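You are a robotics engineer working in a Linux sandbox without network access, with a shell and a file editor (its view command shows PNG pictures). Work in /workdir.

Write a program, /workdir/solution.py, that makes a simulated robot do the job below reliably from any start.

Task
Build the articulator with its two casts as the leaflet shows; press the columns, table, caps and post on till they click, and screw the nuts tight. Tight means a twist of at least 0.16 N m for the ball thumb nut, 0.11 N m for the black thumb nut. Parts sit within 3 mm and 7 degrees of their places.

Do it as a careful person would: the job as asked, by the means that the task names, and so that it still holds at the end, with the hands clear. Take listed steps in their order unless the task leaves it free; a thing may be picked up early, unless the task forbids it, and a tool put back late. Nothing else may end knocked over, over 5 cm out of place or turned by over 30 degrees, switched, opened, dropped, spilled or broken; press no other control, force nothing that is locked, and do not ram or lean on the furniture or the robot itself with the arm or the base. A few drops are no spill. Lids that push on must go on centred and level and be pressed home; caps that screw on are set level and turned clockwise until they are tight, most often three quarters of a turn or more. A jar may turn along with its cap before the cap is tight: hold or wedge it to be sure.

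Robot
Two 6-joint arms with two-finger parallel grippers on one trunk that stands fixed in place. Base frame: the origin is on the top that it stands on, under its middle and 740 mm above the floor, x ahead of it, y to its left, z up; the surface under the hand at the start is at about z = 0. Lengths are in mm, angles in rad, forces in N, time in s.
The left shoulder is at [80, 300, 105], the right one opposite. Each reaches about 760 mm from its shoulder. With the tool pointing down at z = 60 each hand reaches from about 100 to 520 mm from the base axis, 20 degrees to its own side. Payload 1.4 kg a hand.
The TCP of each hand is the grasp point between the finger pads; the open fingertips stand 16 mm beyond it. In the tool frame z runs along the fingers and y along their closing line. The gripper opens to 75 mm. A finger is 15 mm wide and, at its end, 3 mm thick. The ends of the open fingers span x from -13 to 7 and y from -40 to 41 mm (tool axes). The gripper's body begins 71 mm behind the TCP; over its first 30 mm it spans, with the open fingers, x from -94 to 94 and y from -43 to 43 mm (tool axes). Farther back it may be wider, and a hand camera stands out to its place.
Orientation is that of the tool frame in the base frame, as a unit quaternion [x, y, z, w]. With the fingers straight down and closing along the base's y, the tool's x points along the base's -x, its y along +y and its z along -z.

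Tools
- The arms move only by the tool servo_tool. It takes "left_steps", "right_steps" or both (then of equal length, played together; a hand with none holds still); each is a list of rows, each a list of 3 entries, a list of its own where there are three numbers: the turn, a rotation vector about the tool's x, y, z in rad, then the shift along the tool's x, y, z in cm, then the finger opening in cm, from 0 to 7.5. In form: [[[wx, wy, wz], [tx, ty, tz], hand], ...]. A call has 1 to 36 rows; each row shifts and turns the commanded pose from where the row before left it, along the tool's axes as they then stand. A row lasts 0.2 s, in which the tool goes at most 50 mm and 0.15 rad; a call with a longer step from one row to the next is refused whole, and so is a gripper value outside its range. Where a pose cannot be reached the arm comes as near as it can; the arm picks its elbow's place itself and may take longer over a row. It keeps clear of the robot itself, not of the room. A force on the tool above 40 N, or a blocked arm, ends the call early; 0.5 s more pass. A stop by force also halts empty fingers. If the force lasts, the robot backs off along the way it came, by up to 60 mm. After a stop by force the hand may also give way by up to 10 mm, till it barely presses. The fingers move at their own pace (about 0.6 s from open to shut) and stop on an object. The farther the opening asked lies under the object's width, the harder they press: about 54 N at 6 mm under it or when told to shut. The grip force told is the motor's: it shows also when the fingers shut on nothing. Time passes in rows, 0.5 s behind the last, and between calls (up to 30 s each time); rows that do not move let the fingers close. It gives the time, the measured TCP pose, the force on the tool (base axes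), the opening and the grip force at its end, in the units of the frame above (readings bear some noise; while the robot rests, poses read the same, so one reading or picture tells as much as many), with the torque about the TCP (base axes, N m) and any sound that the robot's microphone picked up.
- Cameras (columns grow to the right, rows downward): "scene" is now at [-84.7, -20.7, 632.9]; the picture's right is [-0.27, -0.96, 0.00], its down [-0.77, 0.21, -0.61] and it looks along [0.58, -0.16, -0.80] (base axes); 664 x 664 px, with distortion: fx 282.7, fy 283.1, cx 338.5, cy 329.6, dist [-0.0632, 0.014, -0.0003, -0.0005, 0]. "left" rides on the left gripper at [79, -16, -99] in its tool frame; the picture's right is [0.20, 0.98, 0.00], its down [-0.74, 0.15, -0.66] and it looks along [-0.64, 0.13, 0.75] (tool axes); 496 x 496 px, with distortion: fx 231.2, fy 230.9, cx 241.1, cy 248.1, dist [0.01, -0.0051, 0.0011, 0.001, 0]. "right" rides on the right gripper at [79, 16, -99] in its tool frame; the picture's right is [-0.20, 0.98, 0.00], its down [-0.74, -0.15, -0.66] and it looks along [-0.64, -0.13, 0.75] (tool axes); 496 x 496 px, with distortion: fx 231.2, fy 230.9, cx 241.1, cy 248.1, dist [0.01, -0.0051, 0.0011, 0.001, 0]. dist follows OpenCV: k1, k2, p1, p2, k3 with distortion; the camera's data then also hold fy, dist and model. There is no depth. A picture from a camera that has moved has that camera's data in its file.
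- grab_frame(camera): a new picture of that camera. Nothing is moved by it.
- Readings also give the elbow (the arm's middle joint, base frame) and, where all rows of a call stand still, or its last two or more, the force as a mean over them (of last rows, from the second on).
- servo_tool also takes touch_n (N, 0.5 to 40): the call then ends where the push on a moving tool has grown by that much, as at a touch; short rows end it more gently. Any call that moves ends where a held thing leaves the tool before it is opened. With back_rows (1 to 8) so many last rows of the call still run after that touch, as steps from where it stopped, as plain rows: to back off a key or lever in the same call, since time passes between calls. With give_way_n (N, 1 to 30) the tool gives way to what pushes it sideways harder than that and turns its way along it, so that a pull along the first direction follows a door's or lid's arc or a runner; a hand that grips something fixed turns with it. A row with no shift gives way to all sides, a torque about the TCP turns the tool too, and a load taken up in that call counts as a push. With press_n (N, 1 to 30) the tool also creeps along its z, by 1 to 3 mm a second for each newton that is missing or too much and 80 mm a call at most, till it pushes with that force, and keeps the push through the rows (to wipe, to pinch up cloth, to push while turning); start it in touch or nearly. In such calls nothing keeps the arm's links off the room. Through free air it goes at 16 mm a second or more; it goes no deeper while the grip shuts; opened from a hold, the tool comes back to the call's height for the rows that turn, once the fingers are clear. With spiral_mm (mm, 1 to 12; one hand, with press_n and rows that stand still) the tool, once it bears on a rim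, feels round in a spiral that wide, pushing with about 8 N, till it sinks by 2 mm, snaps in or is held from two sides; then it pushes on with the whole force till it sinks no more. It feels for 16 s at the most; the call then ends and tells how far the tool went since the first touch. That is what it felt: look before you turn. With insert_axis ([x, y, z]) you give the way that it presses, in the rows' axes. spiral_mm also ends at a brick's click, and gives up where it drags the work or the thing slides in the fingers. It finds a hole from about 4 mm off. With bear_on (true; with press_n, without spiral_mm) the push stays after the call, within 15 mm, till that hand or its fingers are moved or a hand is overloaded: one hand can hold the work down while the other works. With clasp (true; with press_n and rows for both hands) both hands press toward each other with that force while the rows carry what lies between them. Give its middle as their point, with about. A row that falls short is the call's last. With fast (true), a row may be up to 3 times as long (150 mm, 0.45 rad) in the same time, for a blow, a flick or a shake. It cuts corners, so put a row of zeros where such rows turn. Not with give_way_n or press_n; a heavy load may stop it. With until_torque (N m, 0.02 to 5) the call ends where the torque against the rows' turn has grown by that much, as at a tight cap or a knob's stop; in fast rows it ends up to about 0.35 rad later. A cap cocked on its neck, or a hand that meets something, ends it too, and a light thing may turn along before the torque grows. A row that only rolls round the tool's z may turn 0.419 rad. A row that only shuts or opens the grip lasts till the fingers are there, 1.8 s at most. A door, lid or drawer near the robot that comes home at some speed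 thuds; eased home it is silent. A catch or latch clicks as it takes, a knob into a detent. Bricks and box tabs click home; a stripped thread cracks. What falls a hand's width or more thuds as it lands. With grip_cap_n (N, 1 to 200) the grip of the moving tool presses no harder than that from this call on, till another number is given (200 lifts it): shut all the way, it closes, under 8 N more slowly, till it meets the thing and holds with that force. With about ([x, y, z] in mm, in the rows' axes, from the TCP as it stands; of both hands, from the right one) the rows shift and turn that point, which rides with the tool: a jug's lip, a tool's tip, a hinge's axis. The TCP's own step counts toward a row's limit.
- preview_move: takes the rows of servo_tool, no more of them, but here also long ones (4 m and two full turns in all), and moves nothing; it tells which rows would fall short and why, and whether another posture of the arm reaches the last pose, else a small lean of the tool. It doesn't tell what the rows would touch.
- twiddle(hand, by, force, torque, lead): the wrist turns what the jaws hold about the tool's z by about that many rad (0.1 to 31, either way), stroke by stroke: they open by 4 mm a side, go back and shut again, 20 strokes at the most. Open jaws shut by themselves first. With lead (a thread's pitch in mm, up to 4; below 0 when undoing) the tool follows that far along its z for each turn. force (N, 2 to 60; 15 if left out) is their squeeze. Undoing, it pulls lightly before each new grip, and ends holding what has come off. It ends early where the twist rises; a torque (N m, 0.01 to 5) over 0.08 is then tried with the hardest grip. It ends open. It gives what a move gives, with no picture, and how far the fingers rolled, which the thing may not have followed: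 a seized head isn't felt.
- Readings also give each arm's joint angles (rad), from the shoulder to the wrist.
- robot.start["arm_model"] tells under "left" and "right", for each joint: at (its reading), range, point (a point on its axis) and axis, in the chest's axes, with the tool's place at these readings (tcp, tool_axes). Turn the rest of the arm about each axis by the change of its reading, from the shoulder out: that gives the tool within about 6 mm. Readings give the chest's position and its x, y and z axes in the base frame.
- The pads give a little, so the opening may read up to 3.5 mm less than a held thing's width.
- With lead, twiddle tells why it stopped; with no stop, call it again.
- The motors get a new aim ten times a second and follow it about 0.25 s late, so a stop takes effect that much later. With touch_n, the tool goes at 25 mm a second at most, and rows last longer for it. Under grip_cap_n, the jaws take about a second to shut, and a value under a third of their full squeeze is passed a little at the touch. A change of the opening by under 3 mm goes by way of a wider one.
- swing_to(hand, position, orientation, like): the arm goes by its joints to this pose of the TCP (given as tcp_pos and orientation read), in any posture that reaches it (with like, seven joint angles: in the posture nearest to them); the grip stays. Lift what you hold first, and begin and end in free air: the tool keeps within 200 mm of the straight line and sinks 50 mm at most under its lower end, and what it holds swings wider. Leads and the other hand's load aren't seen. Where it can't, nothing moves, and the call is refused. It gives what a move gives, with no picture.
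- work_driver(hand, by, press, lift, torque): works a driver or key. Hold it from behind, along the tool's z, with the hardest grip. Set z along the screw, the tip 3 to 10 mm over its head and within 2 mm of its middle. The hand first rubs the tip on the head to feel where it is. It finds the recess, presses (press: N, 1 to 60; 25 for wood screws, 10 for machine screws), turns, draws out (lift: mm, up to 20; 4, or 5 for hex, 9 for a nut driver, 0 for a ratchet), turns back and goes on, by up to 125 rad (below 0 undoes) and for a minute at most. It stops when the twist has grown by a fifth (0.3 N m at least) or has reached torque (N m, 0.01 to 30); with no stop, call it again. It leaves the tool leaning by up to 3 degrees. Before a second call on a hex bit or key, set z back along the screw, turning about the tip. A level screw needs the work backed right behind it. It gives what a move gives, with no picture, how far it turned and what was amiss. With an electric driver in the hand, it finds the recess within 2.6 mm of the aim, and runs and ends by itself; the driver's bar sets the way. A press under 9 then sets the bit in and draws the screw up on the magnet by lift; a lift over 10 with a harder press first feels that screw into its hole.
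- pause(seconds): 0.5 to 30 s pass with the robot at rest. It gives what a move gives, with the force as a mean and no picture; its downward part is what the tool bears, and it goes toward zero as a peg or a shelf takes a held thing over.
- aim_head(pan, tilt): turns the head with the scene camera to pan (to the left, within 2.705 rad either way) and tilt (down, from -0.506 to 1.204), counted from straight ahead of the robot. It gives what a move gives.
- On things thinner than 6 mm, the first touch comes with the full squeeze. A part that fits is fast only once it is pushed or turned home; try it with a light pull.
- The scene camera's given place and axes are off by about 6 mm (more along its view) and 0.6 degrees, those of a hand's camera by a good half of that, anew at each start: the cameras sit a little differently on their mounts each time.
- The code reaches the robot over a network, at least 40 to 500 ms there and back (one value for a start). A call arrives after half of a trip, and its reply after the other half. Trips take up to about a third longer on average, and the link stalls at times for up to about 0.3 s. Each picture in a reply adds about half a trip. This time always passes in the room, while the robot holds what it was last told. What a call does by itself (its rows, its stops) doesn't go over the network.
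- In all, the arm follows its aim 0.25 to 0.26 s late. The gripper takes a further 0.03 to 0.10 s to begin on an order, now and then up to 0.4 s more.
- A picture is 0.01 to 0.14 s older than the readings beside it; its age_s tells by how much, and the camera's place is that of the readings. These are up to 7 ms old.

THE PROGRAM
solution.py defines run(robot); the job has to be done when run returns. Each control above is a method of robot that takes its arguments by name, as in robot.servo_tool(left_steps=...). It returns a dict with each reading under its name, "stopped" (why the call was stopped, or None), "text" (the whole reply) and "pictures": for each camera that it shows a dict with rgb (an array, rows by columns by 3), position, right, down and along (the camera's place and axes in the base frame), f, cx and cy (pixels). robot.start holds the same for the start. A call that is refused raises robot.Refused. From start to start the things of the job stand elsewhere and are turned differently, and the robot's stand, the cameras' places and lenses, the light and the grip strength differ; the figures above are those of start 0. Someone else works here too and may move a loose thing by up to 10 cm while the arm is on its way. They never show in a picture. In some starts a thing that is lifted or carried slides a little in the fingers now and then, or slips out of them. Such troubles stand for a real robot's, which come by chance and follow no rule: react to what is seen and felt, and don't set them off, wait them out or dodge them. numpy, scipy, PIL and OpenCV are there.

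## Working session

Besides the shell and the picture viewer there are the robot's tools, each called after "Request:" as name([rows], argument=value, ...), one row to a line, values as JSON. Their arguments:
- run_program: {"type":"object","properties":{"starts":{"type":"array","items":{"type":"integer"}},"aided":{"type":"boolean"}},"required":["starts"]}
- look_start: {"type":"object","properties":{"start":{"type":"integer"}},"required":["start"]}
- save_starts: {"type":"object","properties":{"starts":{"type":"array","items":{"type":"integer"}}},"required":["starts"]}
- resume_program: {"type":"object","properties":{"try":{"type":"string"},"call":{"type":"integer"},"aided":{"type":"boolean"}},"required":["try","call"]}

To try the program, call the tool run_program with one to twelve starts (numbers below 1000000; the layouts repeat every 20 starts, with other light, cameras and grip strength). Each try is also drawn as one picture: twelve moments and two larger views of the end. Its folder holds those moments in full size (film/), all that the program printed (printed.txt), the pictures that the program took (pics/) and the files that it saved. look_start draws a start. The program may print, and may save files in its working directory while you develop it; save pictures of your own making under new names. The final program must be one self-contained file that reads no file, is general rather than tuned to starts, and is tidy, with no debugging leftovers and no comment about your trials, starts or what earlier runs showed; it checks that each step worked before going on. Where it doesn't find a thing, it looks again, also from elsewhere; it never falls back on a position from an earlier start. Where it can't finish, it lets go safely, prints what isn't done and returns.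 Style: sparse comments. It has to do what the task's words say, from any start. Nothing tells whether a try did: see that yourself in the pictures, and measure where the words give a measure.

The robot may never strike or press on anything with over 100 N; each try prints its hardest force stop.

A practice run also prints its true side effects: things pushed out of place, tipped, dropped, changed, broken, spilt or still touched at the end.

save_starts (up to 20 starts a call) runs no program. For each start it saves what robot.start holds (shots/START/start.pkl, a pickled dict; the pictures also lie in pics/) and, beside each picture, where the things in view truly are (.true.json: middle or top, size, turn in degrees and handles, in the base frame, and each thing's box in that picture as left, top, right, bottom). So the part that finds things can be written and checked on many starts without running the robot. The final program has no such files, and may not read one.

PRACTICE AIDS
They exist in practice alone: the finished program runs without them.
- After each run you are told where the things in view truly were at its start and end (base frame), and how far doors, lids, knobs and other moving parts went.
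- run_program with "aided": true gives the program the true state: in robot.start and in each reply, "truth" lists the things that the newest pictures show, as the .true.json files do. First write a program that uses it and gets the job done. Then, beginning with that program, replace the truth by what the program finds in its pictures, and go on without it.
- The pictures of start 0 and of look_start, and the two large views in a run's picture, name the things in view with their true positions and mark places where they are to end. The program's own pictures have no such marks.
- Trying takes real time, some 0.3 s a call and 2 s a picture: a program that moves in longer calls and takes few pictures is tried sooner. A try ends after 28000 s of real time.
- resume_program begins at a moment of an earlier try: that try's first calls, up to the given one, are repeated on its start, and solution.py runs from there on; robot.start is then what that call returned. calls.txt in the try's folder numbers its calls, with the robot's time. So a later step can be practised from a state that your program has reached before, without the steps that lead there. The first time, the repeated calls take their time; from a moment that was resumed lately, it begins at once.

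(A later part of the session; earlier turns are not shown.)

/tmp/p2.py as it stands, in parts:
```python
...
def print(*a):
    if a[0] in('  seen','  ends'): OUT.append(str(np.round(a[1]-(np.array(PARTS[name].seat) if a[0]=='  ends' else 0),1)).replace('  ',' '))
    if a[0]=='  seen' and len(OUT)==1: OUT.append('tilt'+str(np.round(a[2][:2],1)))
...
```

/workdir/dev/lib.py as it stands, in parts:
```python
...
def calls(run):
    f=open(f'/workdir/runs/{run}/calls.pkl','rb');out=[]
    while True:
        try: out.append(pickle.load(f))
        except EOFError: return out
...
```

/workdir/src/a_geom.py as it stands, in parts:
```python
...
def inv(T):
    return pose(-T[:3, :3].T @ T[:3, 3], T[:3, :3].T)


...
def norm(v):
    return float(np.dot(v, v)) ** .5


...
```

```bash
cd /workdir; cat > /tmp/t2.py <<'E'
exec(open('/workdir/dev/lib.py').read())
for s in range(24,36):
    C=calls(f'017_start{s}');prev=None;out=[];last=None
    for i,c in enumerate(C[1:],1):
        n,k,r=c
        if n!='servo_tool' or r is None: continue
        h='left' if 'left_steps' in k else 'right'
        if k.get('grip_cap_n',200)<100:
            p=np.array(r[h+'_tcp_pos']);d=p-prev[h+'_tcp_pos'];R0,R1=[Rotation.from_quat(x[h+'_orientation']) for x in (prev,r)]
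            rv=(R0.inv()*R1).as_rotvec()[2]%(2*np.pi);cmd=sum(x[0][2] for x in k[h+'_steps'])
            s_=f"{i}:{'S' if 'until_torque' in k else 'F'}{k['grip_cap_n']:.0f}N rot{rv:.2f}/{cmd:.2f} d{norm(d[:2]):.0f} M{r[h+'_moment'][2]:.2f} g{r[h+'_finger_gap']:.1f} f{r[h+'_gripper_force']:.0f} {'TQ' if 'torque grew' in (r['stopped'] or '') else ''}"
            if 'until_torque' in k or r[h+'_moment'][2]>.15 or r[h+'_finger_gap']<21: out.append(s_)
            elif last!=1: out.append('\n     ..')
            last=0 if ('until_torque' in k or r[h+'_moment'][2]>.15) else 1
        prev=r
    print(s,' | '.join(out)[:900])
E
python3 /tmp/t2.py
```

```text
24 
     .. | 119:F25N rot3.63/3.67 d2 M0.32 g22.8 f22  | 122:S25N rot1.55/1.57 d18 M0.01 g0.0 f2  | 129:F25N rot3.90/3.93 d3 M0.28 g22.9 f22  | 132:S25N rot1.53/1.57 d2 M0.31 g23.0 f24  | 135:S29N rot0.27/1.57 d2 M-0.06 g23.1 f28 TQ | 
     .. | 209:F25N rot3.90/3.93 d1 M0.28 g23.7 f23  | 212:S25N rot0.37/1.57 d0 M-0.12 g22.7 f24 TQ
25 
     .. | 118:F25N rot3.63/3.66 d1 M0.17 g23.1 f21  | 121:S25N rot1.54/1.57 d3 M0.25 g23.2 f26  | 124:S29N rot1.49/1.57 d18 M0.02 g0.0 f42  | 131:F25N rot3.64/3.67 d0 M0.18 g22.8 f23  | 134:S25N rot1.56/1.57 d13 M0.09 g14.6 f4  | 
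     .. | 144:F25N rot3.66/3.66 d14 M0.04 g4.8 f4  | 151:F25N rot3.67/3.67 d16 M0.03 g3.7 f6  | 158:F25N rot3.64/3.67 d5 M0.22 g23.5 f24  | 161:S25N rot1.54/1.57 d9 M0.12 g20.4 f24  | 164:S25N rot1.56/1.57 d18 M-0.02 g0.0 f41  | 171:F25N rot3.64/3.66 d3 M0.20 g23.3 f23  | 174:S25N rot1.55/1.57 d7 M0.10 g21.8 f23  | 177:S25N rot1.54/1.57 d4 M0.23 g23.0 f21  | 180:S29N rot0.06/1.57 d1 M-0.20 g22.9 f27 TQ | 
     .. | 236:F25N rot3.64/3.67 d0 M0.25 g23.1 f20  | 239:S25N rot1.46/1.57 d17 M0.01 g0.0 f41  | 246:F25N rot3.63/3.66 d1 M0.27 g22.9 f22  | 249:S25N rot1.55/1.57 d18 M0.01 g0.1 f42  | 256:F25N rot3.64/3.67 d1 M0.29 g22.7 f26  | 259:S25N rot1.56/1.57 d16 M0.
26 
     .. | 109:F25N rot3.90/3.93 d7 M0.18 g22.9 f23  | 112:S25N rot0.39/1.57 d0 M-0.01 g22.9 f24 TQ | 
     .. | 180:F25N rot3.90/3.93 d7 M0.17 g22.8 f22  | 183:S25N rot1.55/1.57 d2 M0.18 g23.0 f23  | 186:S29N rot0.40/1.57 d5 M-0.03 g22.9 f26 TQ | 
     .. | 400:F22N rot3.90/3.93 d7 M0.35 g29.3 f22  | 403:S22N rot1.53/1.57 d2 M0.32 g29.1 f20 
27 
     .. | 116:F25N rot3.90/3.93 d4 M0.28 g23.1 f22  | 119:S25N rot0.54/1.57 d0 M-0.11 g22.6 f22 TQ | 
     .. | 172:F25N rot3.89/3.93 d5 M0.31 g22.9 f23  | 175:S25N rot1.55/1.57 d2 M0.30 g23.1 f23  | 178:S29N rot0.11/1.57 d0 M-0.14 g23.4 f27 TQ
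28 
     .. | 120:F25N rot3.64/3.67 d2 M0.17 g22.8 f25  | 123:S25N rot1.53/1.57 d6 M0.31 g23.0 f24  | 
     .. | 179:F25N rot3.89/3.93 d2 M0.27 g22.5 f27  | 182:S25N rot1.54/1.57 d1 M0.27 g23.0 f22  | 185:S29N rot1.52/1.57 d1 M0.33 g23.0 f27 
29 
     .. | 116:F25N rot3.64/3.66 d3 M0.21 g23.3 f23  | 119:S25N rot1.54/1.57 d12 M0.05 g15.8 f3  | 132:F25N rot3.64/3.66 d4 M0.19 g22.8 f22  | 135:S25N rot1.53/1.57 d3 M0.17 g23.1 f21  | 138:S29N rot1.56/1.57 d17 M0.00 g0.0 f30  | 145:F25N rot3.64/3.67 d4 M0.21 g22.5 f23  | 148:S25N rot1.53/1.57 d5 M0.19 g23.0 f21  | 151:S29N rot1.50/1.57 d18 M-0.01 g0.3 f30  | 158:F25N rot3.64/3.67 d3 M0.25 g22.8 f24  | 161:S25N rot1.54/1.57 d3 M0.12 g23.1 f24  | 164:S25N rot1.54/1.57 d6 M0.20 g22.5 f22  | 167:S29N rot1.42/1.57 d19 M-0.03 g0.0 f38  | 174:F25N rot3.63/3.66 d2 M0.27 g23.3 f23  | 177:S25N rot1.54/1.57 d3 M0.21 g23.3 f24  | 180:S29N rot1.50/1.57 d17 M-0.01 g0.0 f38  | 187:F25N rot3.63/3.67 d3 M0.31 g22.9 f24  | 190:S25N rot1.56/1.57 d18 M0.02 g0.0 f39 
30 
     .. | 116:F25N rot3.63/3.67 d3 M0.26 g23.5 f25  | 119:S25N rot0.40/1.57 d3 M-0.07 g23.0 f24 TQ | 
     .. | 187:F25N rot3.64/3.67 d3 M0.21 g23.3 f24  | 190:S25N rot1.53/1.57 d3 M0.30 g22.8 f22  | 193:S29N rot1.54/1.57 d8 M0.12 g20.9 f31  | 196:S29N rot1.54/1.57 d5 M0.27 g22.8 f26  | 199:S33N rot1.55/1.57 d8 M0.11 g20.6 f29  | 202:S33N rot1.53/1.57 d4 M0.32 g22.8 f31  | 205:S37N rot1.54/1.57 d4 M0.30 g23.0 f31  | 208:S41N rot1.53/1.57 d4 M0.27 g22.8 f42  | 211:S45N rot1.28/1.57 d16 M-0.01 g0.0 f4  | 218:F25N rot3.62/3.66 d2 M0.33 g23.2 f23  | 221:S25N rot1.54/1.57 d3 M0.16 g23.2 f24  | 224:S29N rot0.17/1.57 d1 M-0.24 g23.3 f30 TQ
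31 
     .. | 121:F25N rot3.64/3.67 d4 M0.19 g23.2 f24  | 124:S25N rot1.53/1.57 d3 M0.22 g22.9 f21  | 127:S29N rot1.55/1.57 d7 M0.12 g21.5 f25  | 130:S29N rot1.54/1.57 d3 M0.27 g22.6 f29  | 133:S33N rot1.55/1.57 d8 M0.11 g20.0 f31  | 136:S33N rot1.53/1.57 d4 M0.26 g22.6 f29  | 139:S37N rot1.55/1.57 d8 M0.09 g20.2 f32  | 142:S37N rot1.53/1.57 d4 M0.22 g22.8 f33  | 145:S41N rot1.55/1.57 d8 M0.02 g20.0 f33  | 154:F25N rot3.64/3.66 d3 M0.26 g23.0 f21  | 157:S25N rot1.53/1.56 d3 M0.21 g22.7 f22  | 160:S29N rot1.53/1.57 d3 M0.22 g22.9 f25  | 163:S33N rot1.57/1.57 d17 M0.01 g0.0 f46  | 170:F25N rot3.64/3.66 d3 M0.27 g22.9 f22  | 173:S25N rot1.52/1.56 d3 M0.24 g23.2 f22  | 176:S29N rot1.56/1.57 d18 M-0.03 g0.1 f45  | 183:F25N rot3.65/3.67 d2 M0.21 g22.8 f22  | 186:S25N rot1.54/1.57 d4 M0.25 g22.8 f22  | 189:S29N rot1.53/1.57 d4 M0.21 g23.3 f27  | 192:S33N rot1.53/1.57 d4 M0.30 g22.9 f32  | 195:S37N
32 
     .. | 116:S25N rot1.54/1.57 d3 M0.20 g23.2 f26  | 119:S29N rot0.54/1.57 d2 M-0.06 g23.3 f26 TQ | 
     .. | 172:F25N rot3.90/3.92 d7 M0.21 g22.8 f27  | 175:S25N rot1.54/1.57 d2 M0.34 g22.8 f22 
33 
     .. | 113:F25N rot3.90/3.93 d4 M0.29 g23.3 f22  | 116:S25N rot1.54/1.57 d2 M0.29 g23.4 f23  | 119:S29N rot1.53/1.57 d3 M0.31 g23.1 f30  | 122:S33N rot1.53/1.57 d2 M0.32 g22.9 f30  | 
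     .. | 175:F25N rot3.89/3.92 d3 M0.28 g22.9 f22  | 178:S25N rot0.30/1.57 d0 M-0.03 g22.8 f26 TQ
34 
     .. | 113:F25N rot3.90/3.93 d5 M0.19 g23.0 f22  | 116:S25N rot1.15/1.57 d19 M-0.03 g0.0 f41  | 123:F25N rot3.91/3.93 d5 M0.29 g23.1 f23  | 126:S25N rot1.54/1.57 d2 M0.26 g23.1 f26  | 129:S29N rot1.53/1.57 d2 M0.33 g23.3 f29  | 
     .. | 182:F25N rot3.91/3.93 d4 M0.16 g23.3 f22  | 185:S25N rot1.54/1.57 d3 M0.14 g23.0 f24  | 188:S29N rot1.55/1.57 d3 M0.13 g22.9 f25  | 191:S29N rot0.45/1.57 d5 M0.02 g23.3 f25 TQ
35 
     .. | 126:F25N rot3.64/3.67 d3 M0.17 g23.6 f24  | 129:S25N rot1.56/1.57 d16 M-0.05 g15.5 f8  | 136:F25N rot3.65/3.66 d4 M0.18 g23.4 f24  | 139:S25N rot1.55/1.57 d9 M0.07 g22.2 f22  | 142:S25N rot1.56/1.57 d12 M0.08 g19.9 f21  | 145:F25N rot3.64/3.67 d4 M0.30 g23.0 f23  | 148:S25N rot1.54/1.57 d9 M0.19 g22.3 f22  | 151:S29N rot1.48/1.57 d20 M-0.03 g0.0 f44  | 158:F25N rot3.65/3.67 d5 M0.16 g22.8 f23  | 161:S25N rot1.53/1.57 d2 M0.20 g23.4 f22  | 164:S29N rot1.46/1.57 d21 M-0.03 g0.0 f0  | 171:F25N rot3.65/3.67 d5 M0.21 g22.9 f20  | 174:S25N rot1.53/1.57 d3 M0.27 g23.4 f22  | 177:S29N rot1.55/1.57 d17 M0.09 g8.4 f0  | 
     .. | 187:F25N rot3.66/3.66 d15 M0.01 g8.6 f4  | 194:F25N rot3.55/3.66 d18 M-0.01 g0.0 f0 
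```

```bash
cd /workdir; wc -l src/*.py; ls runs | tail -30; ls dev
```

```text
   315 src/a_geom.py
    56 src/b_arm.py
   105 src/c_cam.py
   172 src/d_parts.py
   210 src/e_world.py
   212 src/f_view.py
   175 src/g_hunt.py
   196 src/h_arms.py
   120 src/i_plan.py
   181 src/j_eyes.py
   425 src/k_job.py
  2167 total
014_start3
014_start4
015_start10
015_start11
015_start12
015_start13
015_start14
015_start15
015_start16
015_start17
015_start18
015_start19
015_start8
015_start9
016_start20
016_start21
016_start22
016_start23
017_start24
017_start25
017_start26
017_start27
017_start28
017_start29
017_start30
017_start31
017_start32
017_start33
017_start34
017_start35
C.pkl
C2.pkl
V.pkl
X.npy
ba.py
ba2.py
base0.py
build.py
c12.pkl
cam.py
col.pkl
dims.json
ed.py
fing.py
fing2.py
fr.py
fr2.py
k0.py
k1.py
k2.py
k3.py
lg.sh
lib.py
m1.py
m2.py
m3.py
m4.py
m5.py
m6.py
m7.py
models.py
ortho.py
ov.py
rc.py
rc2.py
rect.py
rp.py
sheet.py
sim.py
src_016
t1.py
t10.py
t11.py
t12.py
t13.py
t2.py
t3.py
t4.py
t5.py
t6.py
t7.py
t8.py
t9.py
u1.py
u2.py
u3.py
u4.py
wrap.py
x0.npy
zoom.py
```

```bash
cd /workdir; cat src/a_geom.py src/b_arm.py src/h_arms.py
```

```text
"""Builds the dental articulator of the leaflet.

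Every part has a small solid model. The models' edges are fitted to the pictures in one Kalman
filter that also learns how far the arms and cameras lie from their readings.
Lengths are in mm. A part's frame has z up from its foot and x toward the articulator's hinge.
"""
import re
from collections import Counter, namedtuple
from functools import cached_property, lru_cache
from itertools import product

import cv2
import numpy as np
from scipy.spatial import ConvexHull
from scipy.spatial.transform import Rotation

HANDS = ('left', 'right')
UP = np.array([0., 0., 1.])


# ---------------------------------------------------------------- rigid motions

def rot(vector):
    return cv2.Rodrigues(np.asarray(vector, float))[0]


def rotvec(matrix):
    return cv2.Rodrigues(matrix[:3, :3])[0].ravel()


def cross(a, b):
    return a[..., [1, 2, 0]] * b[..., [2, 0, 1]] - a[..., [2, 0, 1]] * b[..., [1, 2, 0]]


def pose(position=(0, 0, 0), matrix=None):
    T = np.eye(4)
    T[:3, 3] = position
    if matrix is not None:
        T[:3, :3] = matrix
    return T


def flat(x=0., y=0., z=0., yaw=0.):
    return pose((x, y, z), rot(UP * yaw))


def raised(T, height):
    return pose(T[:3, 3] + height * UP, T[:3, :3])


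def inv(T):
    return pose(-T[:3, :3].T @ T[:3, 3], T[:3, :3].T)


def carry(T, points):
    return np.asarray(points, float) @ T[:3, :3].T + T[:3, 3]


def nudge(T, step):
    """T shifted by step[:3] and turned about its own origin by step[3:], both in outer axes."""
    return pose(T[:3, 3] + step[:3], rot(step[3:]) @ T[:3, :3])


def between(A, B):
    """The step that nudges A to B."""
    return np.concatenate([B[:3, 3] - A[:3, 3], rotvec(B[:3, :3] @ A[:3, :3].T)])


def skew(v):
    return np.array([[0, -v[2], v[1]], [v[2], 0, -v[0]], [-v[1], v[0], 0]])


def lever(offset):
    """Maps a step of a body about one point to the same step about a point at this offset."""
    A = np.eye(6)
    A[:3, 3:] = -skew(offset)
    return A


def turned(matrix):
    A = np.zeros((6, 6))
    A[:3, :3] = A[3:, 3:] = matrix[:3, :3]
    return A


def unit(v):
    return v / np.maximum(np.linalg.norm(v, axis=-1, keepdims=True), 1e-9)


def norm(v):
    return float(np.dot(v, v)) ** .5


def angle(a, b):
    return np.arccos(np.clip(a @ b, -1, 1))


def toward(a, b, turn=None):
    """The rotation that takes the direction a to b, or only so far toward it."""
    return rot(unit(cross(a, b) + (0, 1e-7, 0)) * (angle(a, b) if turn is None else turn))


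def yaw_of(T):
    return np.arctan2(T[1, 0], T[0, 0])


def tilt_of(T):
    return angle(T[:3, 2], UP)


def heading(vector):
    return np.arctan2(vector[1], vector[0])


def wrap(turn):
    return (turn + np.pi) % (2 * np.pi) - np.pi


# ---------------------------------------------------------------- solid models

def circle(radius, x=0., y=0., n=32):
    a = np.arange(n) * 2 * np.pi / n
    return np.c_[x + radius * np.cos(a), y + radius * np.sin(a)]


def rounded(x0, x1, y0, y1, radius):
    corners = ((x1, y1, -1, -1), (x0, y1, 1, -1), (x0, y0, 1, 1), (x1, y0, -1, 1))
    return np.array([(x + radius * (i + np.cos(a)), y + radius * (j + np.sin(a)))
                     for k, (x, y, i, j) in enumerate(corners)
                     for a in (k + np.linspace(0, 1, 5)) * np.pi / 2])


def mirrored(half):
    """A counter-clockwise outline from its left half, listed from the rear to the front."""
    return np.array(list(half) + [(x, -y) for x, y in half[::-1] if y], float)


def box(x0, x1, y0, y1, z0, z1):
    return np.array(list(product((x0, x1), (y0, y1), (z0, z1))), float)


def thinned(points, cell):
    return np.unique(np.floor(points / cell), axis=0, return_index=True)[1]


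Solid = namedtuple('Solid', 'planes middle radius colour hull pad')


class Shape:
    """Convex solids, and sample points on every edge that a picture could show."""

    def __init__(self, spacing=2.):
        self.spacing, self.solids, self.rows = spacing, [], [np.empty((0, 13))]

    def hull(self, points, colour='black', pad=0.):
        """A convex solid; pad is the room that it wants around it."""
        hull = ConvexHull(points)
        middle = (hull.min_bound + hull.max_bound) / 2
        self.solids.append(Solid(np.unique(np.round(hull.equations, 5), axis=0), middle,
                                 np.linalg.norm(hull.points - middle, axis=1).max(), colour, hull, pad))
        return self

    def edges(self, a, b, n1, n2, sharp):
        """Edges from a to b between faces n1 and n2; blunt ones show only on the outline."""
        a, b, n1, n2 = np.broadcast_arrays(*map(np.atleast_2d, (a, b, n1, n2)))
        length = np.linalg.norm(b - a, axis=1)
        count = np.ceil(length / self.spacing).astype(int)
        i = np.repeat(np.arange(len(a)), count)
        share = (np.arange(len(i)) - (np.cumsum(count) - count)[i] + 0.5) / count[i]
        self.rows.append(np.c_[a[i] + (b - a)[i] * share[:, None], ((b - a) / count[:, None])[i],
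                               n1[i], n2[i], np.broadcast_to(sharp, len(a))[i]])
        return self

    def loft(self, levels, colour, rims=None):
        """A solid through outlines [(z, polygon)]; rims lists the outlines that show as edges."""
        V = np.array([np.c_[p, np.full(len(p), z)] for z, p in levels])
        ahead = np.roll(V, -1, axis=1)
        faces = unit(cross(ahead[:-1] - V[:-1] + ahead[1:] - V[1:], V[1:] - V[:-1]))
        ends = np.broadcast_to(UP, (1,) + V.shape[1:])
        stack = np.concatenate([-ends, faces, ends])
        for k in range(len(V)):
            if rims is None or k in rims:
                self.edges(V[k], ahead[k], stack[k], stack[k + 1], True)
            elif 0 < k < len(V) - 1 or k == len(V) - 1:
                self.edges(V[k], ahead[k], stack[k], stack[k + 1], False)
        for k, side in enumerate(faces):
            self.edges(V[k], V[k + 1], np.roll(side, 1, axis=0), side, False)
        return self.hull(V.reshape(-1, 3), colour)

    def prism(self, outline, z0, z1, colour, rims=None):
        return self.loft([(z0, outline), (z1, outline)], colour, rims)

    def lathe(self, profile, colour, x=0., y=0., rims=None):
        n = 32 if max(r for r, _ in profile) > 5 else 16
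        return self.loft([(z, circle(r, x, y, n)) for r, z in profile], colour, rims)

    def rod(self, radius, z0, z1, colour, x=0., y=0., rims=None):
        return self.lathe([(radius, z0), (radius, z1)], colour, x, y, rims)

    def peg(self, radius, z0, z1, x=0., y=0., colour='steel', nose=3.):
        return self.lathe([(radius, z0), (radius, z1 - nose), (radius * .5, z1)], colour, x, y, rims=())

    def hole(self, radius, heights, x=0., y=0.):
        """Circles on upper faces, or at z = 0 on the underside."""
        for z in heights:
            rim = circle(radius, x, y, 16 if radius < 6 else 40)
            rim, normal = np.c_[rim, np.full(len(rim), z)], UP if z else -UP
            self.edges(rim, np.roll(rim, -1, axis=0), normal, normal, True)
        return self

    def done(self):
        rows = np.concatenate(self.rows)
        self.point, self.step, self.n1, self.n2 = (rows[:, i:i + 3] for i in (0, 3, 6, 9))
        self.sharp = rows[:, 12] > 0
        self.corners = np.concatenate([s.hull.points for s in self.solids])
        self.low, self.high = self.corners.min(0), self.corners.max(0)
        self.middle, self.colours = (self.low + self.high) / 2, sorted({s.colour for s in self.solids})
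        self.radius = np.linalg.norm(self.corners - self.middle, axis=1).max()
        self.reversal = pose(2 * max(self.solids, key=lambda s: s.hull.volume).middle[2] * UP, rot((np.pi, 0, 0)))
        return self

    @cached_property
    def skin(self):
        """Points all over the surface, their normals and their colours."""
        found, chance = [], np.random.default_rng(0)
        for k, solid in enumerate(self.solids):
            a, b, c = solid.hull.points[solid.hull.simplices].transpose(1, 0, 2)
            area = np.linalg.norm(cross(b - a, c - a), axis=1) / 2
            i = chance.choice(len(area), int(area.sum() / self.spacing ** 2) + 8, p=area / area.sum())
            u, v, w = chance.dirichlet(np.ones(3), len(i)).T[..., None]
            found.append(np.c_[u * a[i] + v * b[i] + w * c[i], solid.hull.equations[i, :3], np.full(len(i), k)])
        found = np.concatenate(found)
        for solid in self.solids:
            found = found[((found[:, :3] + .3 * found[:, 3:6]) @ solid.planes[:, :3].T + solid.planes[:, 3]).max(1) > 0]
        found = found[thinned(found[:, :3], 2 * self.spacing)]
        return found[:, :3], found[:, 3:6], np.array([s.colour for s in self.solids])[found[:, 6].astype(int)]

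    @cached_property
    def colour(self):
        """The colour that shows most from above."""
        colours, counts = np.unique(self.skin[2][self.skin[1][:, 2] > -.5], return_counts=True)
        return colours[counts.argmax()]

    @cached_property
    def outermost(self):
        return self.corners[ConvexHull(self.corners).vertices]

    @cached_property
    def cloud(self):
        points = np.r_[self.corners, self.point, self.skin[0]]
        return points[thinned(points, 2 * self.spacing)]

    @cached_property
    def centre(self):
        """The centre of mass."""
        corners = np.concatenate([np.insert(s.hull.points[s.hull.simplices], 0, s.hull.points.mean(0), axis=1) for s in self.solids])
        return np.average(corners.mean(1), axis=0, weights=abs(np.linalg.det(corners[:, 1:] - corners[:, :1])))

    @cached_property
    def footings(self):
        """The upward directions, in the shape's frame, in which it can rest on level ground."""
        planes = np.unique(np.round(ConvexHull(self.corners).equations, 4), axis=0)
        height = -planes[:, :3] @ self.centre - planes[:, 3]
        feet = self.centre + height[:, None] * planes[:, :3]
        return -unit(planes[((feet @ planes[:, :3].T + planes[:, 3]).max(1) < .02) & (height < 40), :3])

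    def settle(self, up):
        """The footing to which the shape tips when it is let go with this direction upward."""
        arms = self.corners - self.centre
        for _ in range(60):
            foot = arms[(arms @ up).argmin()]
            up = unit(up + .04 * unit(foot - (foot @ up) * up))
        return self.footings[(self.footings @ up).argmax()]

    def lying(self, matrix):
        """The pose with these axes in which the shape touches z = 0 with its middle over the origin."""
        return pose(-(matrix @ self.middle) * (1, 1, 0) - (self.corners @ matrix[2]).min() * UP, matrix)

    def showing(self, eye):
        """Indices of the samples that lie on an edge as seen from eye."""
        view = unit(eye - self.point)
        a, b = (self.n1 * view).sum(1), (self.n2 * view).sum(1)
        return np.flatnonzero((a * b < 0) | (self.sharp & (a > .1) & (b > .1)))

    def hides(self, eye, points, margin=-0.25):
        return self.sight(eye, points, margin) < 1

    def sight(self, eye, points, margin):
        """Which share of the way from eye to each point is free of the shape."""
        free, ray = np.ones(len(points)), points - eye
        way = unit(ray)

        def near(index, middle, radius):
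            along = way[index] @ (middle - eye)
            return index[(middle - eye) @ (middle - eye) - along ** 2 < (radius + max(margin, 0)) ** 2]

        close = near(np.arange(len(points)), self.middle, self.radius)
        for planes, middle, radius, *_ in self.solids if len(close) else ():
            i = near(close, middle, radius)
            if len(i):
                rate = ray[i] @ planes[:, :3].T
                t = (margin - planes[:, :3] @ eye - planes[:, 3]) / np.where(abs(rate) < 1e-9, 1e-9, rate)
                enter = np.where(rate < -1e-9, t, 0).max(1)
                free[i] = np.where((enter > 0) & (enter < np.minimum(np.where(rate >= -1e-9, t, 1).min(1), free[i])), enter, free[i])
        return free

    def distance(self, points, reach=25.):
        """A lower bound of the points' least distance from the padded shape."""
        least = reach
        points = points[((points > self.low - reach - 10) & (points < self.high + reach + 10)).all(1)]
        for solid in self.solids if len(points) else ():
            near = points[((points - solid.middle) ** 2).sum(1) < (solid.radius + solid.pad + max(least, 0)) ** 2]
            if len(near):
                least = min(least, (near @ solid.planes[:, :3].T + solid.planes[:, 3]).max(1).min() - solid.pad)
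        return least

# ---------------------------------------------------------------- arm kinematics

class Chain:
    """The six turning joints of one arm."""
    JOINTS = [0, 1, 3, 4, 5, 6]
    MASSES = np.array([1.4, 1., .8, .8]) * (np.arange(6)[:, None] <= (1, 2, 3, 5))

    def __init__(self, model, chest):
        self.at, self.range, self.point, axis = (np.array(model[k], float)[self.JOINTS]
                                                 for k in ('at', 'range', 'point', 'axis'))
        self.axis, self.point = unit(axis), self.point + chest
        u, _, v = np.linalg.svd(np.array(model['tool_axes'], float).T)
        self.tool = pose(np.array(model['tcp']) + chest, u @ v)
        self.twist = np.zeros((6, 4, 4))
        self.twist[:, :3, :3], self.twist[:, :3, 3] = [skew(a) for a in self.axis], cross(self.point, self.axis)

    def forward(self, q):
        """The tool's pose, its Jacobian, and a point on each joint's axis."""
        turn = (q - self.at)[:, None, None]
        links = np.eye(4) + np.sin(turn) * self.twist + (1 - np.cos(turn)) * (self.twist @ self.twist)
        for i in range(1, 6):
            links[i] = links[i - 1] @ links[i]
        axes = (links[:, :3, :3] @ self.axis[:, :, None])[..., 0]
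        points = (links[:, :3, :3] @ self.point[:, :, None])[..., 0] + links[:, :3, 3]
        T = links[5] @ self.tool
        return T, np.concatenate([cross(axes, T[:3, 3] - points).T, axes.T]), points

    def solve(self, T, q=None):
        """Joint angles for the pose, or None where the arm is too short."""
        if q is None:
            q = np.array([0, .3, 1.6, 1., np.pi / 2, 0])
            out = carry(T, (-43, 0, -167)) - self.point[0]
            q[0] = np.arctan2(out[1], out[0]) * self.axis[0, 2]
            now, J, _ = self.forward(q)
            x = T[:3, 0] - J[3:, 5] * (J[3:, 5] @ T[:3, 0])
            q[5] = np.arctan2(cross(now[:3, 0], x) @ J[3:, 5], now[:3, 0] @ x)
        for _ in range(16):
            now, J, _ = self.forward(q)
            error = between(now, T)
            if norm(error[:3]) < .02 and norm(error[3:]) < 1e-4:
                return q if q[2] > .3 else None
            step = np.linalg.solve(J + 1e-6 * np.eye(6), error)
            if q[2] < .1:
                break
            q = q + step * min(1, .5 / abs(step).max())
        return None

    def room(self, q):
        return min((q - self.range[:, 0]).min(), (self.range[:, 1] - q).min())

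    def weight(self, q):
        """Roughly the torque of gravity on each joint, in N m."""
        T, J, points = self.forward(q)
        centres = np.array([(points[1] + points[2]) / 2, (points[2] + points[3]) / 2, points[4], carry(T, (-43, 0, -90))])
        return (cross(self.MASSES @ centres - self.MASSES.sum(1)[:, None] * points, UP) * J[3:].T).sum(1) * -.0098


# ---------------------------------------------------------------- moving

DOWN = np.diag([-1., 1., -1.])
MAST = (np.zeros(3), np.array([-30., 0, 600]), 45)


class Trouble(Exception):
    """A step did not work."""


class Defeat(Exception):
    """The job cannot go on."""


def pointing(yaw, pitch):
    """Tool axes with the fingers pitched forward from straight down."""
    return rot(UP * yaw) @ rot((0, -pitch, 0)) @ DOWN


def above(world, hand, T, height, near=None, lean=1., room=.04):
    """The joint readings for a pose over T that leans forward as little as the arm needs; None out of reach."""
    pitch, side = 0., cross(unit((T[:3, 3] - world.chains[hand].point[0]) * (1, 1, 0)), UP)
    while pitch < lean:
        q = world.joints(hand, nudge(T, np.r_[height * UP, pitch * side]), near)
        if world.room(hand, q) > room:
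            return q
        pitch += min(room + .003 - world.room(hand, q), .06)
    return None


def from_rod(points, rod):
    a, b, radius = rod
    share = np.clip((points - a) @ (b - a) / ((b - a) @ (b - a)), 0, 1)
    return np.linalg.norm(points - a - share[:, None] * (b - a), axis=1).min(initial=1e3) - radius


class Space:
    """What a hand and its load have to keep clear of: the things, the robot, and all that lies behind the board."""
    FAR = 30.

    def __init__(self, world, hand, gap, load=None, without=(), alone=False, floor=0.):
        self.world, self.hand, self.floor, self.stride = world, hand, floor, 24 if load else 40
        self.bodies = [(hand_shape(hand, round(gap)), np.eye(4))]
        if load:
            self.bodies.append((world.shape(load), world.relative(load, hand)[0]))
        self.corners = np.concatenate([carry(T, shape.cloud[::3]) for shape, T in self.bodies[1:]] + [self.bodies[0][0].corners])
        names = dict.fromkeys(world.things() + world.family('base') * bool(world.nodes['base'].parent))
        self.things = [(world.shape(n), world.at(n)) for n in names if n not in ('board', load, *without)]
        self.cloud = np.concatenate([np.empty((0, 3))] + [carry(T, shape.cloud) for shape, T in self.things])
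        self.sparse = self.cloud[thinned(self.cloud, 12)]
        self.rods = [MAST]
        if not alone:
            other = HANDS[hand == 'left']
            self.rods += world.rods(other) + [(*carry(world.at(other), [(0, 0, -30), (0, 0, -110)]), 100)]
        self.board = world.at('board') if world.known('board') else None

    def clearance(self, q):
        T, joints = self.world.tool(self.hand, q)
        corners = carry(T, self.corners)
        own = [(joints[0] - 60 * UP, joints[1], 65), (joints[1], joints[2], 53)]
        least = min(from_rod(corners, rod) for rod in self.rods + own)
        for a, b in ((2, 3), (3, 5)):
            least = min(least, from_rod(self.sparse, (joints[a], joints[b], 50)))
        if self.board is not None:
            local = carry(inv(self.board), corners)
            ground = BOARD.low[2] * (abs(local[:, :2]) > BOARD.high[:2] + 4).any(1)
            least = min(least, (local[:, 2] - ground).min() - self.floor, BACK - (local[:, 0] * np.sign(self.board[0, 0])).max())
        for shape, local in self.bodies:
            least = shape.distance(carry(inv(T @ local), self.cloud), min(least, self.FAR))
        for shape, place in self.things if least < 6 else ():
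            least = shape.distance(carry(inv(place), corners), least)
        return least

    def walk(self, nodes, ends):
        """Joint readings along straight legs with their clearances; None if they come too near something."""
        path, first, last = [(nodes[0], ends[0])], *(self.world.tool(self.hand, q)[0][:3, 3] for q in (nodes[0], nodes[-1]))
        for a, b in zip(nodes, nodes[1:]):
            done = 0
            while done < 1:
                T, J, _ = self.world.chains[self.hand].forward(path[-1][0])
                rate = J @ (b - a)
                step = np.clip(4 + 1.2 * path[-1][1], 6, self.stride)
                done = min(1, done + 1 / max(norm(rate[:3]) / step, norm(rate[3:]) / min(step / 120, .135), 1e-6))
                q = a + (b - a) * done
                here, clear = self.world.tool(self.hand, q)[0][:3, 3], self.clearance(q)
                if clear < min(14, ends[0] - 1 + .15 * norm(here - first), ends[1] - 1 + .15 * norm(here - last)):
                    return None
                path.append((q, clear))
        return [q for q, _ in path[1:]]

    def route(self, start, goal):
        """A free way between two postures: straight, else over raised poses, else by chance."""
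        world, hand, chance = self.world, self.hand, np.random.default_rng(0)
        ends, heights = [self.clearance(q) for q in (start, goal)], (0, 25, 50, 90, 140)
        out, back = ([[]] + [[above(world, hand, world.tool(hand, q)[0], h, q) for h in sorted({25, top})] for top in heights[1:]]
                     for q in (start, goal))
        ways = [out[i] + back[k][::-1] for i, k in sorted(product(range(5), repeat=2), key=sum)]
        for _ in range(100):
            jitter = [q + chance.normal(size=6) * (.15, .25, .25, .3, .1, .2) - .25 * np.eye(6)[1] for q in (start, goal)]
            ways.append(out[chance.integers(2)] + jitter + back[chance.integers(2)])
        for vias in ways:
            if all(world.room(hand, q) > .03 for q in vias):
                path = self.walk([start, *vias, goal], ends)
                if path is not None:
                    return path
        raise Trouble(f'no free way for the {hand} hand')


class Arms:
    """Moves the hands to true poses, and keeps track of the commanded ones, of their loads and of what is heard."""

    def __init__(self, robot, world):
        self.robot, self.world, self.aim, self.heard = robot, world, dict(world.read), []
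        self.opening, self.load, self.fallen = dict.fromkeys(HANDS, 75.), dict.fromkeys(HANDS), set()

    def listen(self, reply):
        self.heard += re.findall('snap|click|pop|crack', str(reply.get('heard', '')))
        return reply

    def clicked(self):
        return self.heard[-1:] in (['snap'], ['click'])

    def play(self, hand, path, free=True, **options):
        """Runs rows through a list of joint readings and openings. In free air, later moves make up for the lag."""
        world, aim, rows, pace = self.world, self.aim[hand], [], 2 if options.get('fast') else 1
        for goal in path:
            if np.isscalar(goal):
                self.opening[hand] = float(np.clip(goal, 0, 75))
            T = aim if np.isscalar(goal) else world.chains[hand].forward(goal)[0]
            step, aim = (inv(aim) @ T).round(9), T
            count = int(max(norm(step[:3, 3]) / 49, norm(rotvec(step)) / .148) / pace) + 1
            turn, shift = rotvec(step) / count, step[:3, 3] / count / 10
            rows += [[turn.tolist(), (rot(-turn * k) @ shift).tolist(), self.opening[hand] / 10] for k in range(count)]
        for i in range(0, len(rows), 36):
            reply = dict(self.listen(self.robot.servo_tool(**{hand + '_steps': rows[i:i + 36]}, **options)))
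            world.sense(reply)
            reply['stopped'] = reply['stopped'] or 'out of reach' * ('out of reach' in reply['text'])
            if reply['stopped']:
                break
        lag = between(aim, world.read[hand])
        if not reply['stopped']:
            lag *= .6 * free * 4 / max(norm(lag[:3]), 4)
        elif "on the row's line" in reply['stopped']:
            lag *= (0, 0, 1, 0, 0, 0)
        self.aim[hand] = nudge(aim, lag)
        if self.load[hand] and world.gap[hand] < 3:
            name, self.load[hand] = self.load[hand], None
            world.forget(name)
            self.fallen.add(name)
            raise Trouble(f'the {name} slipped out of the {hand} hand')
        return reply

    def line(self, hand, *goals, step=12., **options):
        """Goes along straight lines from the commanded pose through true poses; a number among them is a new opening."""
        world, path = self.world, []
        q = world.chains[hand].solve(self.aim[hand], world.q[hand])
        q = world.q[hand] if q is None else q
        start = world.tool(hand, q)[0]
        for goal in goals:
            if np.isscalar(goal):
                path.append(goal)
                continue
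            way = between(start, goal)
            count = int(max(norm(way[:3]), 130 * norm(way[3:])) / step) + 1
            for k in range(count):
                q = above(world, hand, nudge(start, way * (k + 1) / count), 0, q, .12, .005)
                if q is None:
                    raise Trouble(f'out of reach of the {hand} hand')
                path.append(q)
            start = goal
        return self.play(hand, path, **options)

    def lift(self, hand, height, *first):
        q = above(self.world, hand, self.world.at(hand), height, self.world.q[hand])
        if q is not None or first:
            self.line(hand, *first, self.world.at(hand) if q is None else self.world.tool(hand, q)[0], step=8)

    def travel(self, hand, goal, opening=None, floor=0.):
        """Goes round whatever is in the way to the joint readings goal."""
        if goal is None:
            raise Trouble(f'out of reach of the {hand} hand')
        if opening is not None and not self.load[hand]:
            self.opening[hand] = float(opening)
        for _ in range(3):
            space = Space(self.world, hand, max(self.world.gap[hand], self.opening[hand]), self.load[hand], floor=floor)
            if not self.play(hand, space.route(self.world.q[hand], goal))['stopped']:
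                return
        raise Trouble(f'the {hand} hand is blocked')

    def park(self, hand, floor=0.):
        """Draws a hand back to its own side."""
        goal = np.array([-.35, -.15, 1.6, 1.3, np.pi / 2, 0])
        if abs(self.world.q[hand] - goal).max() > .1:
            self.travel(hand, goal, floor=floor)
```

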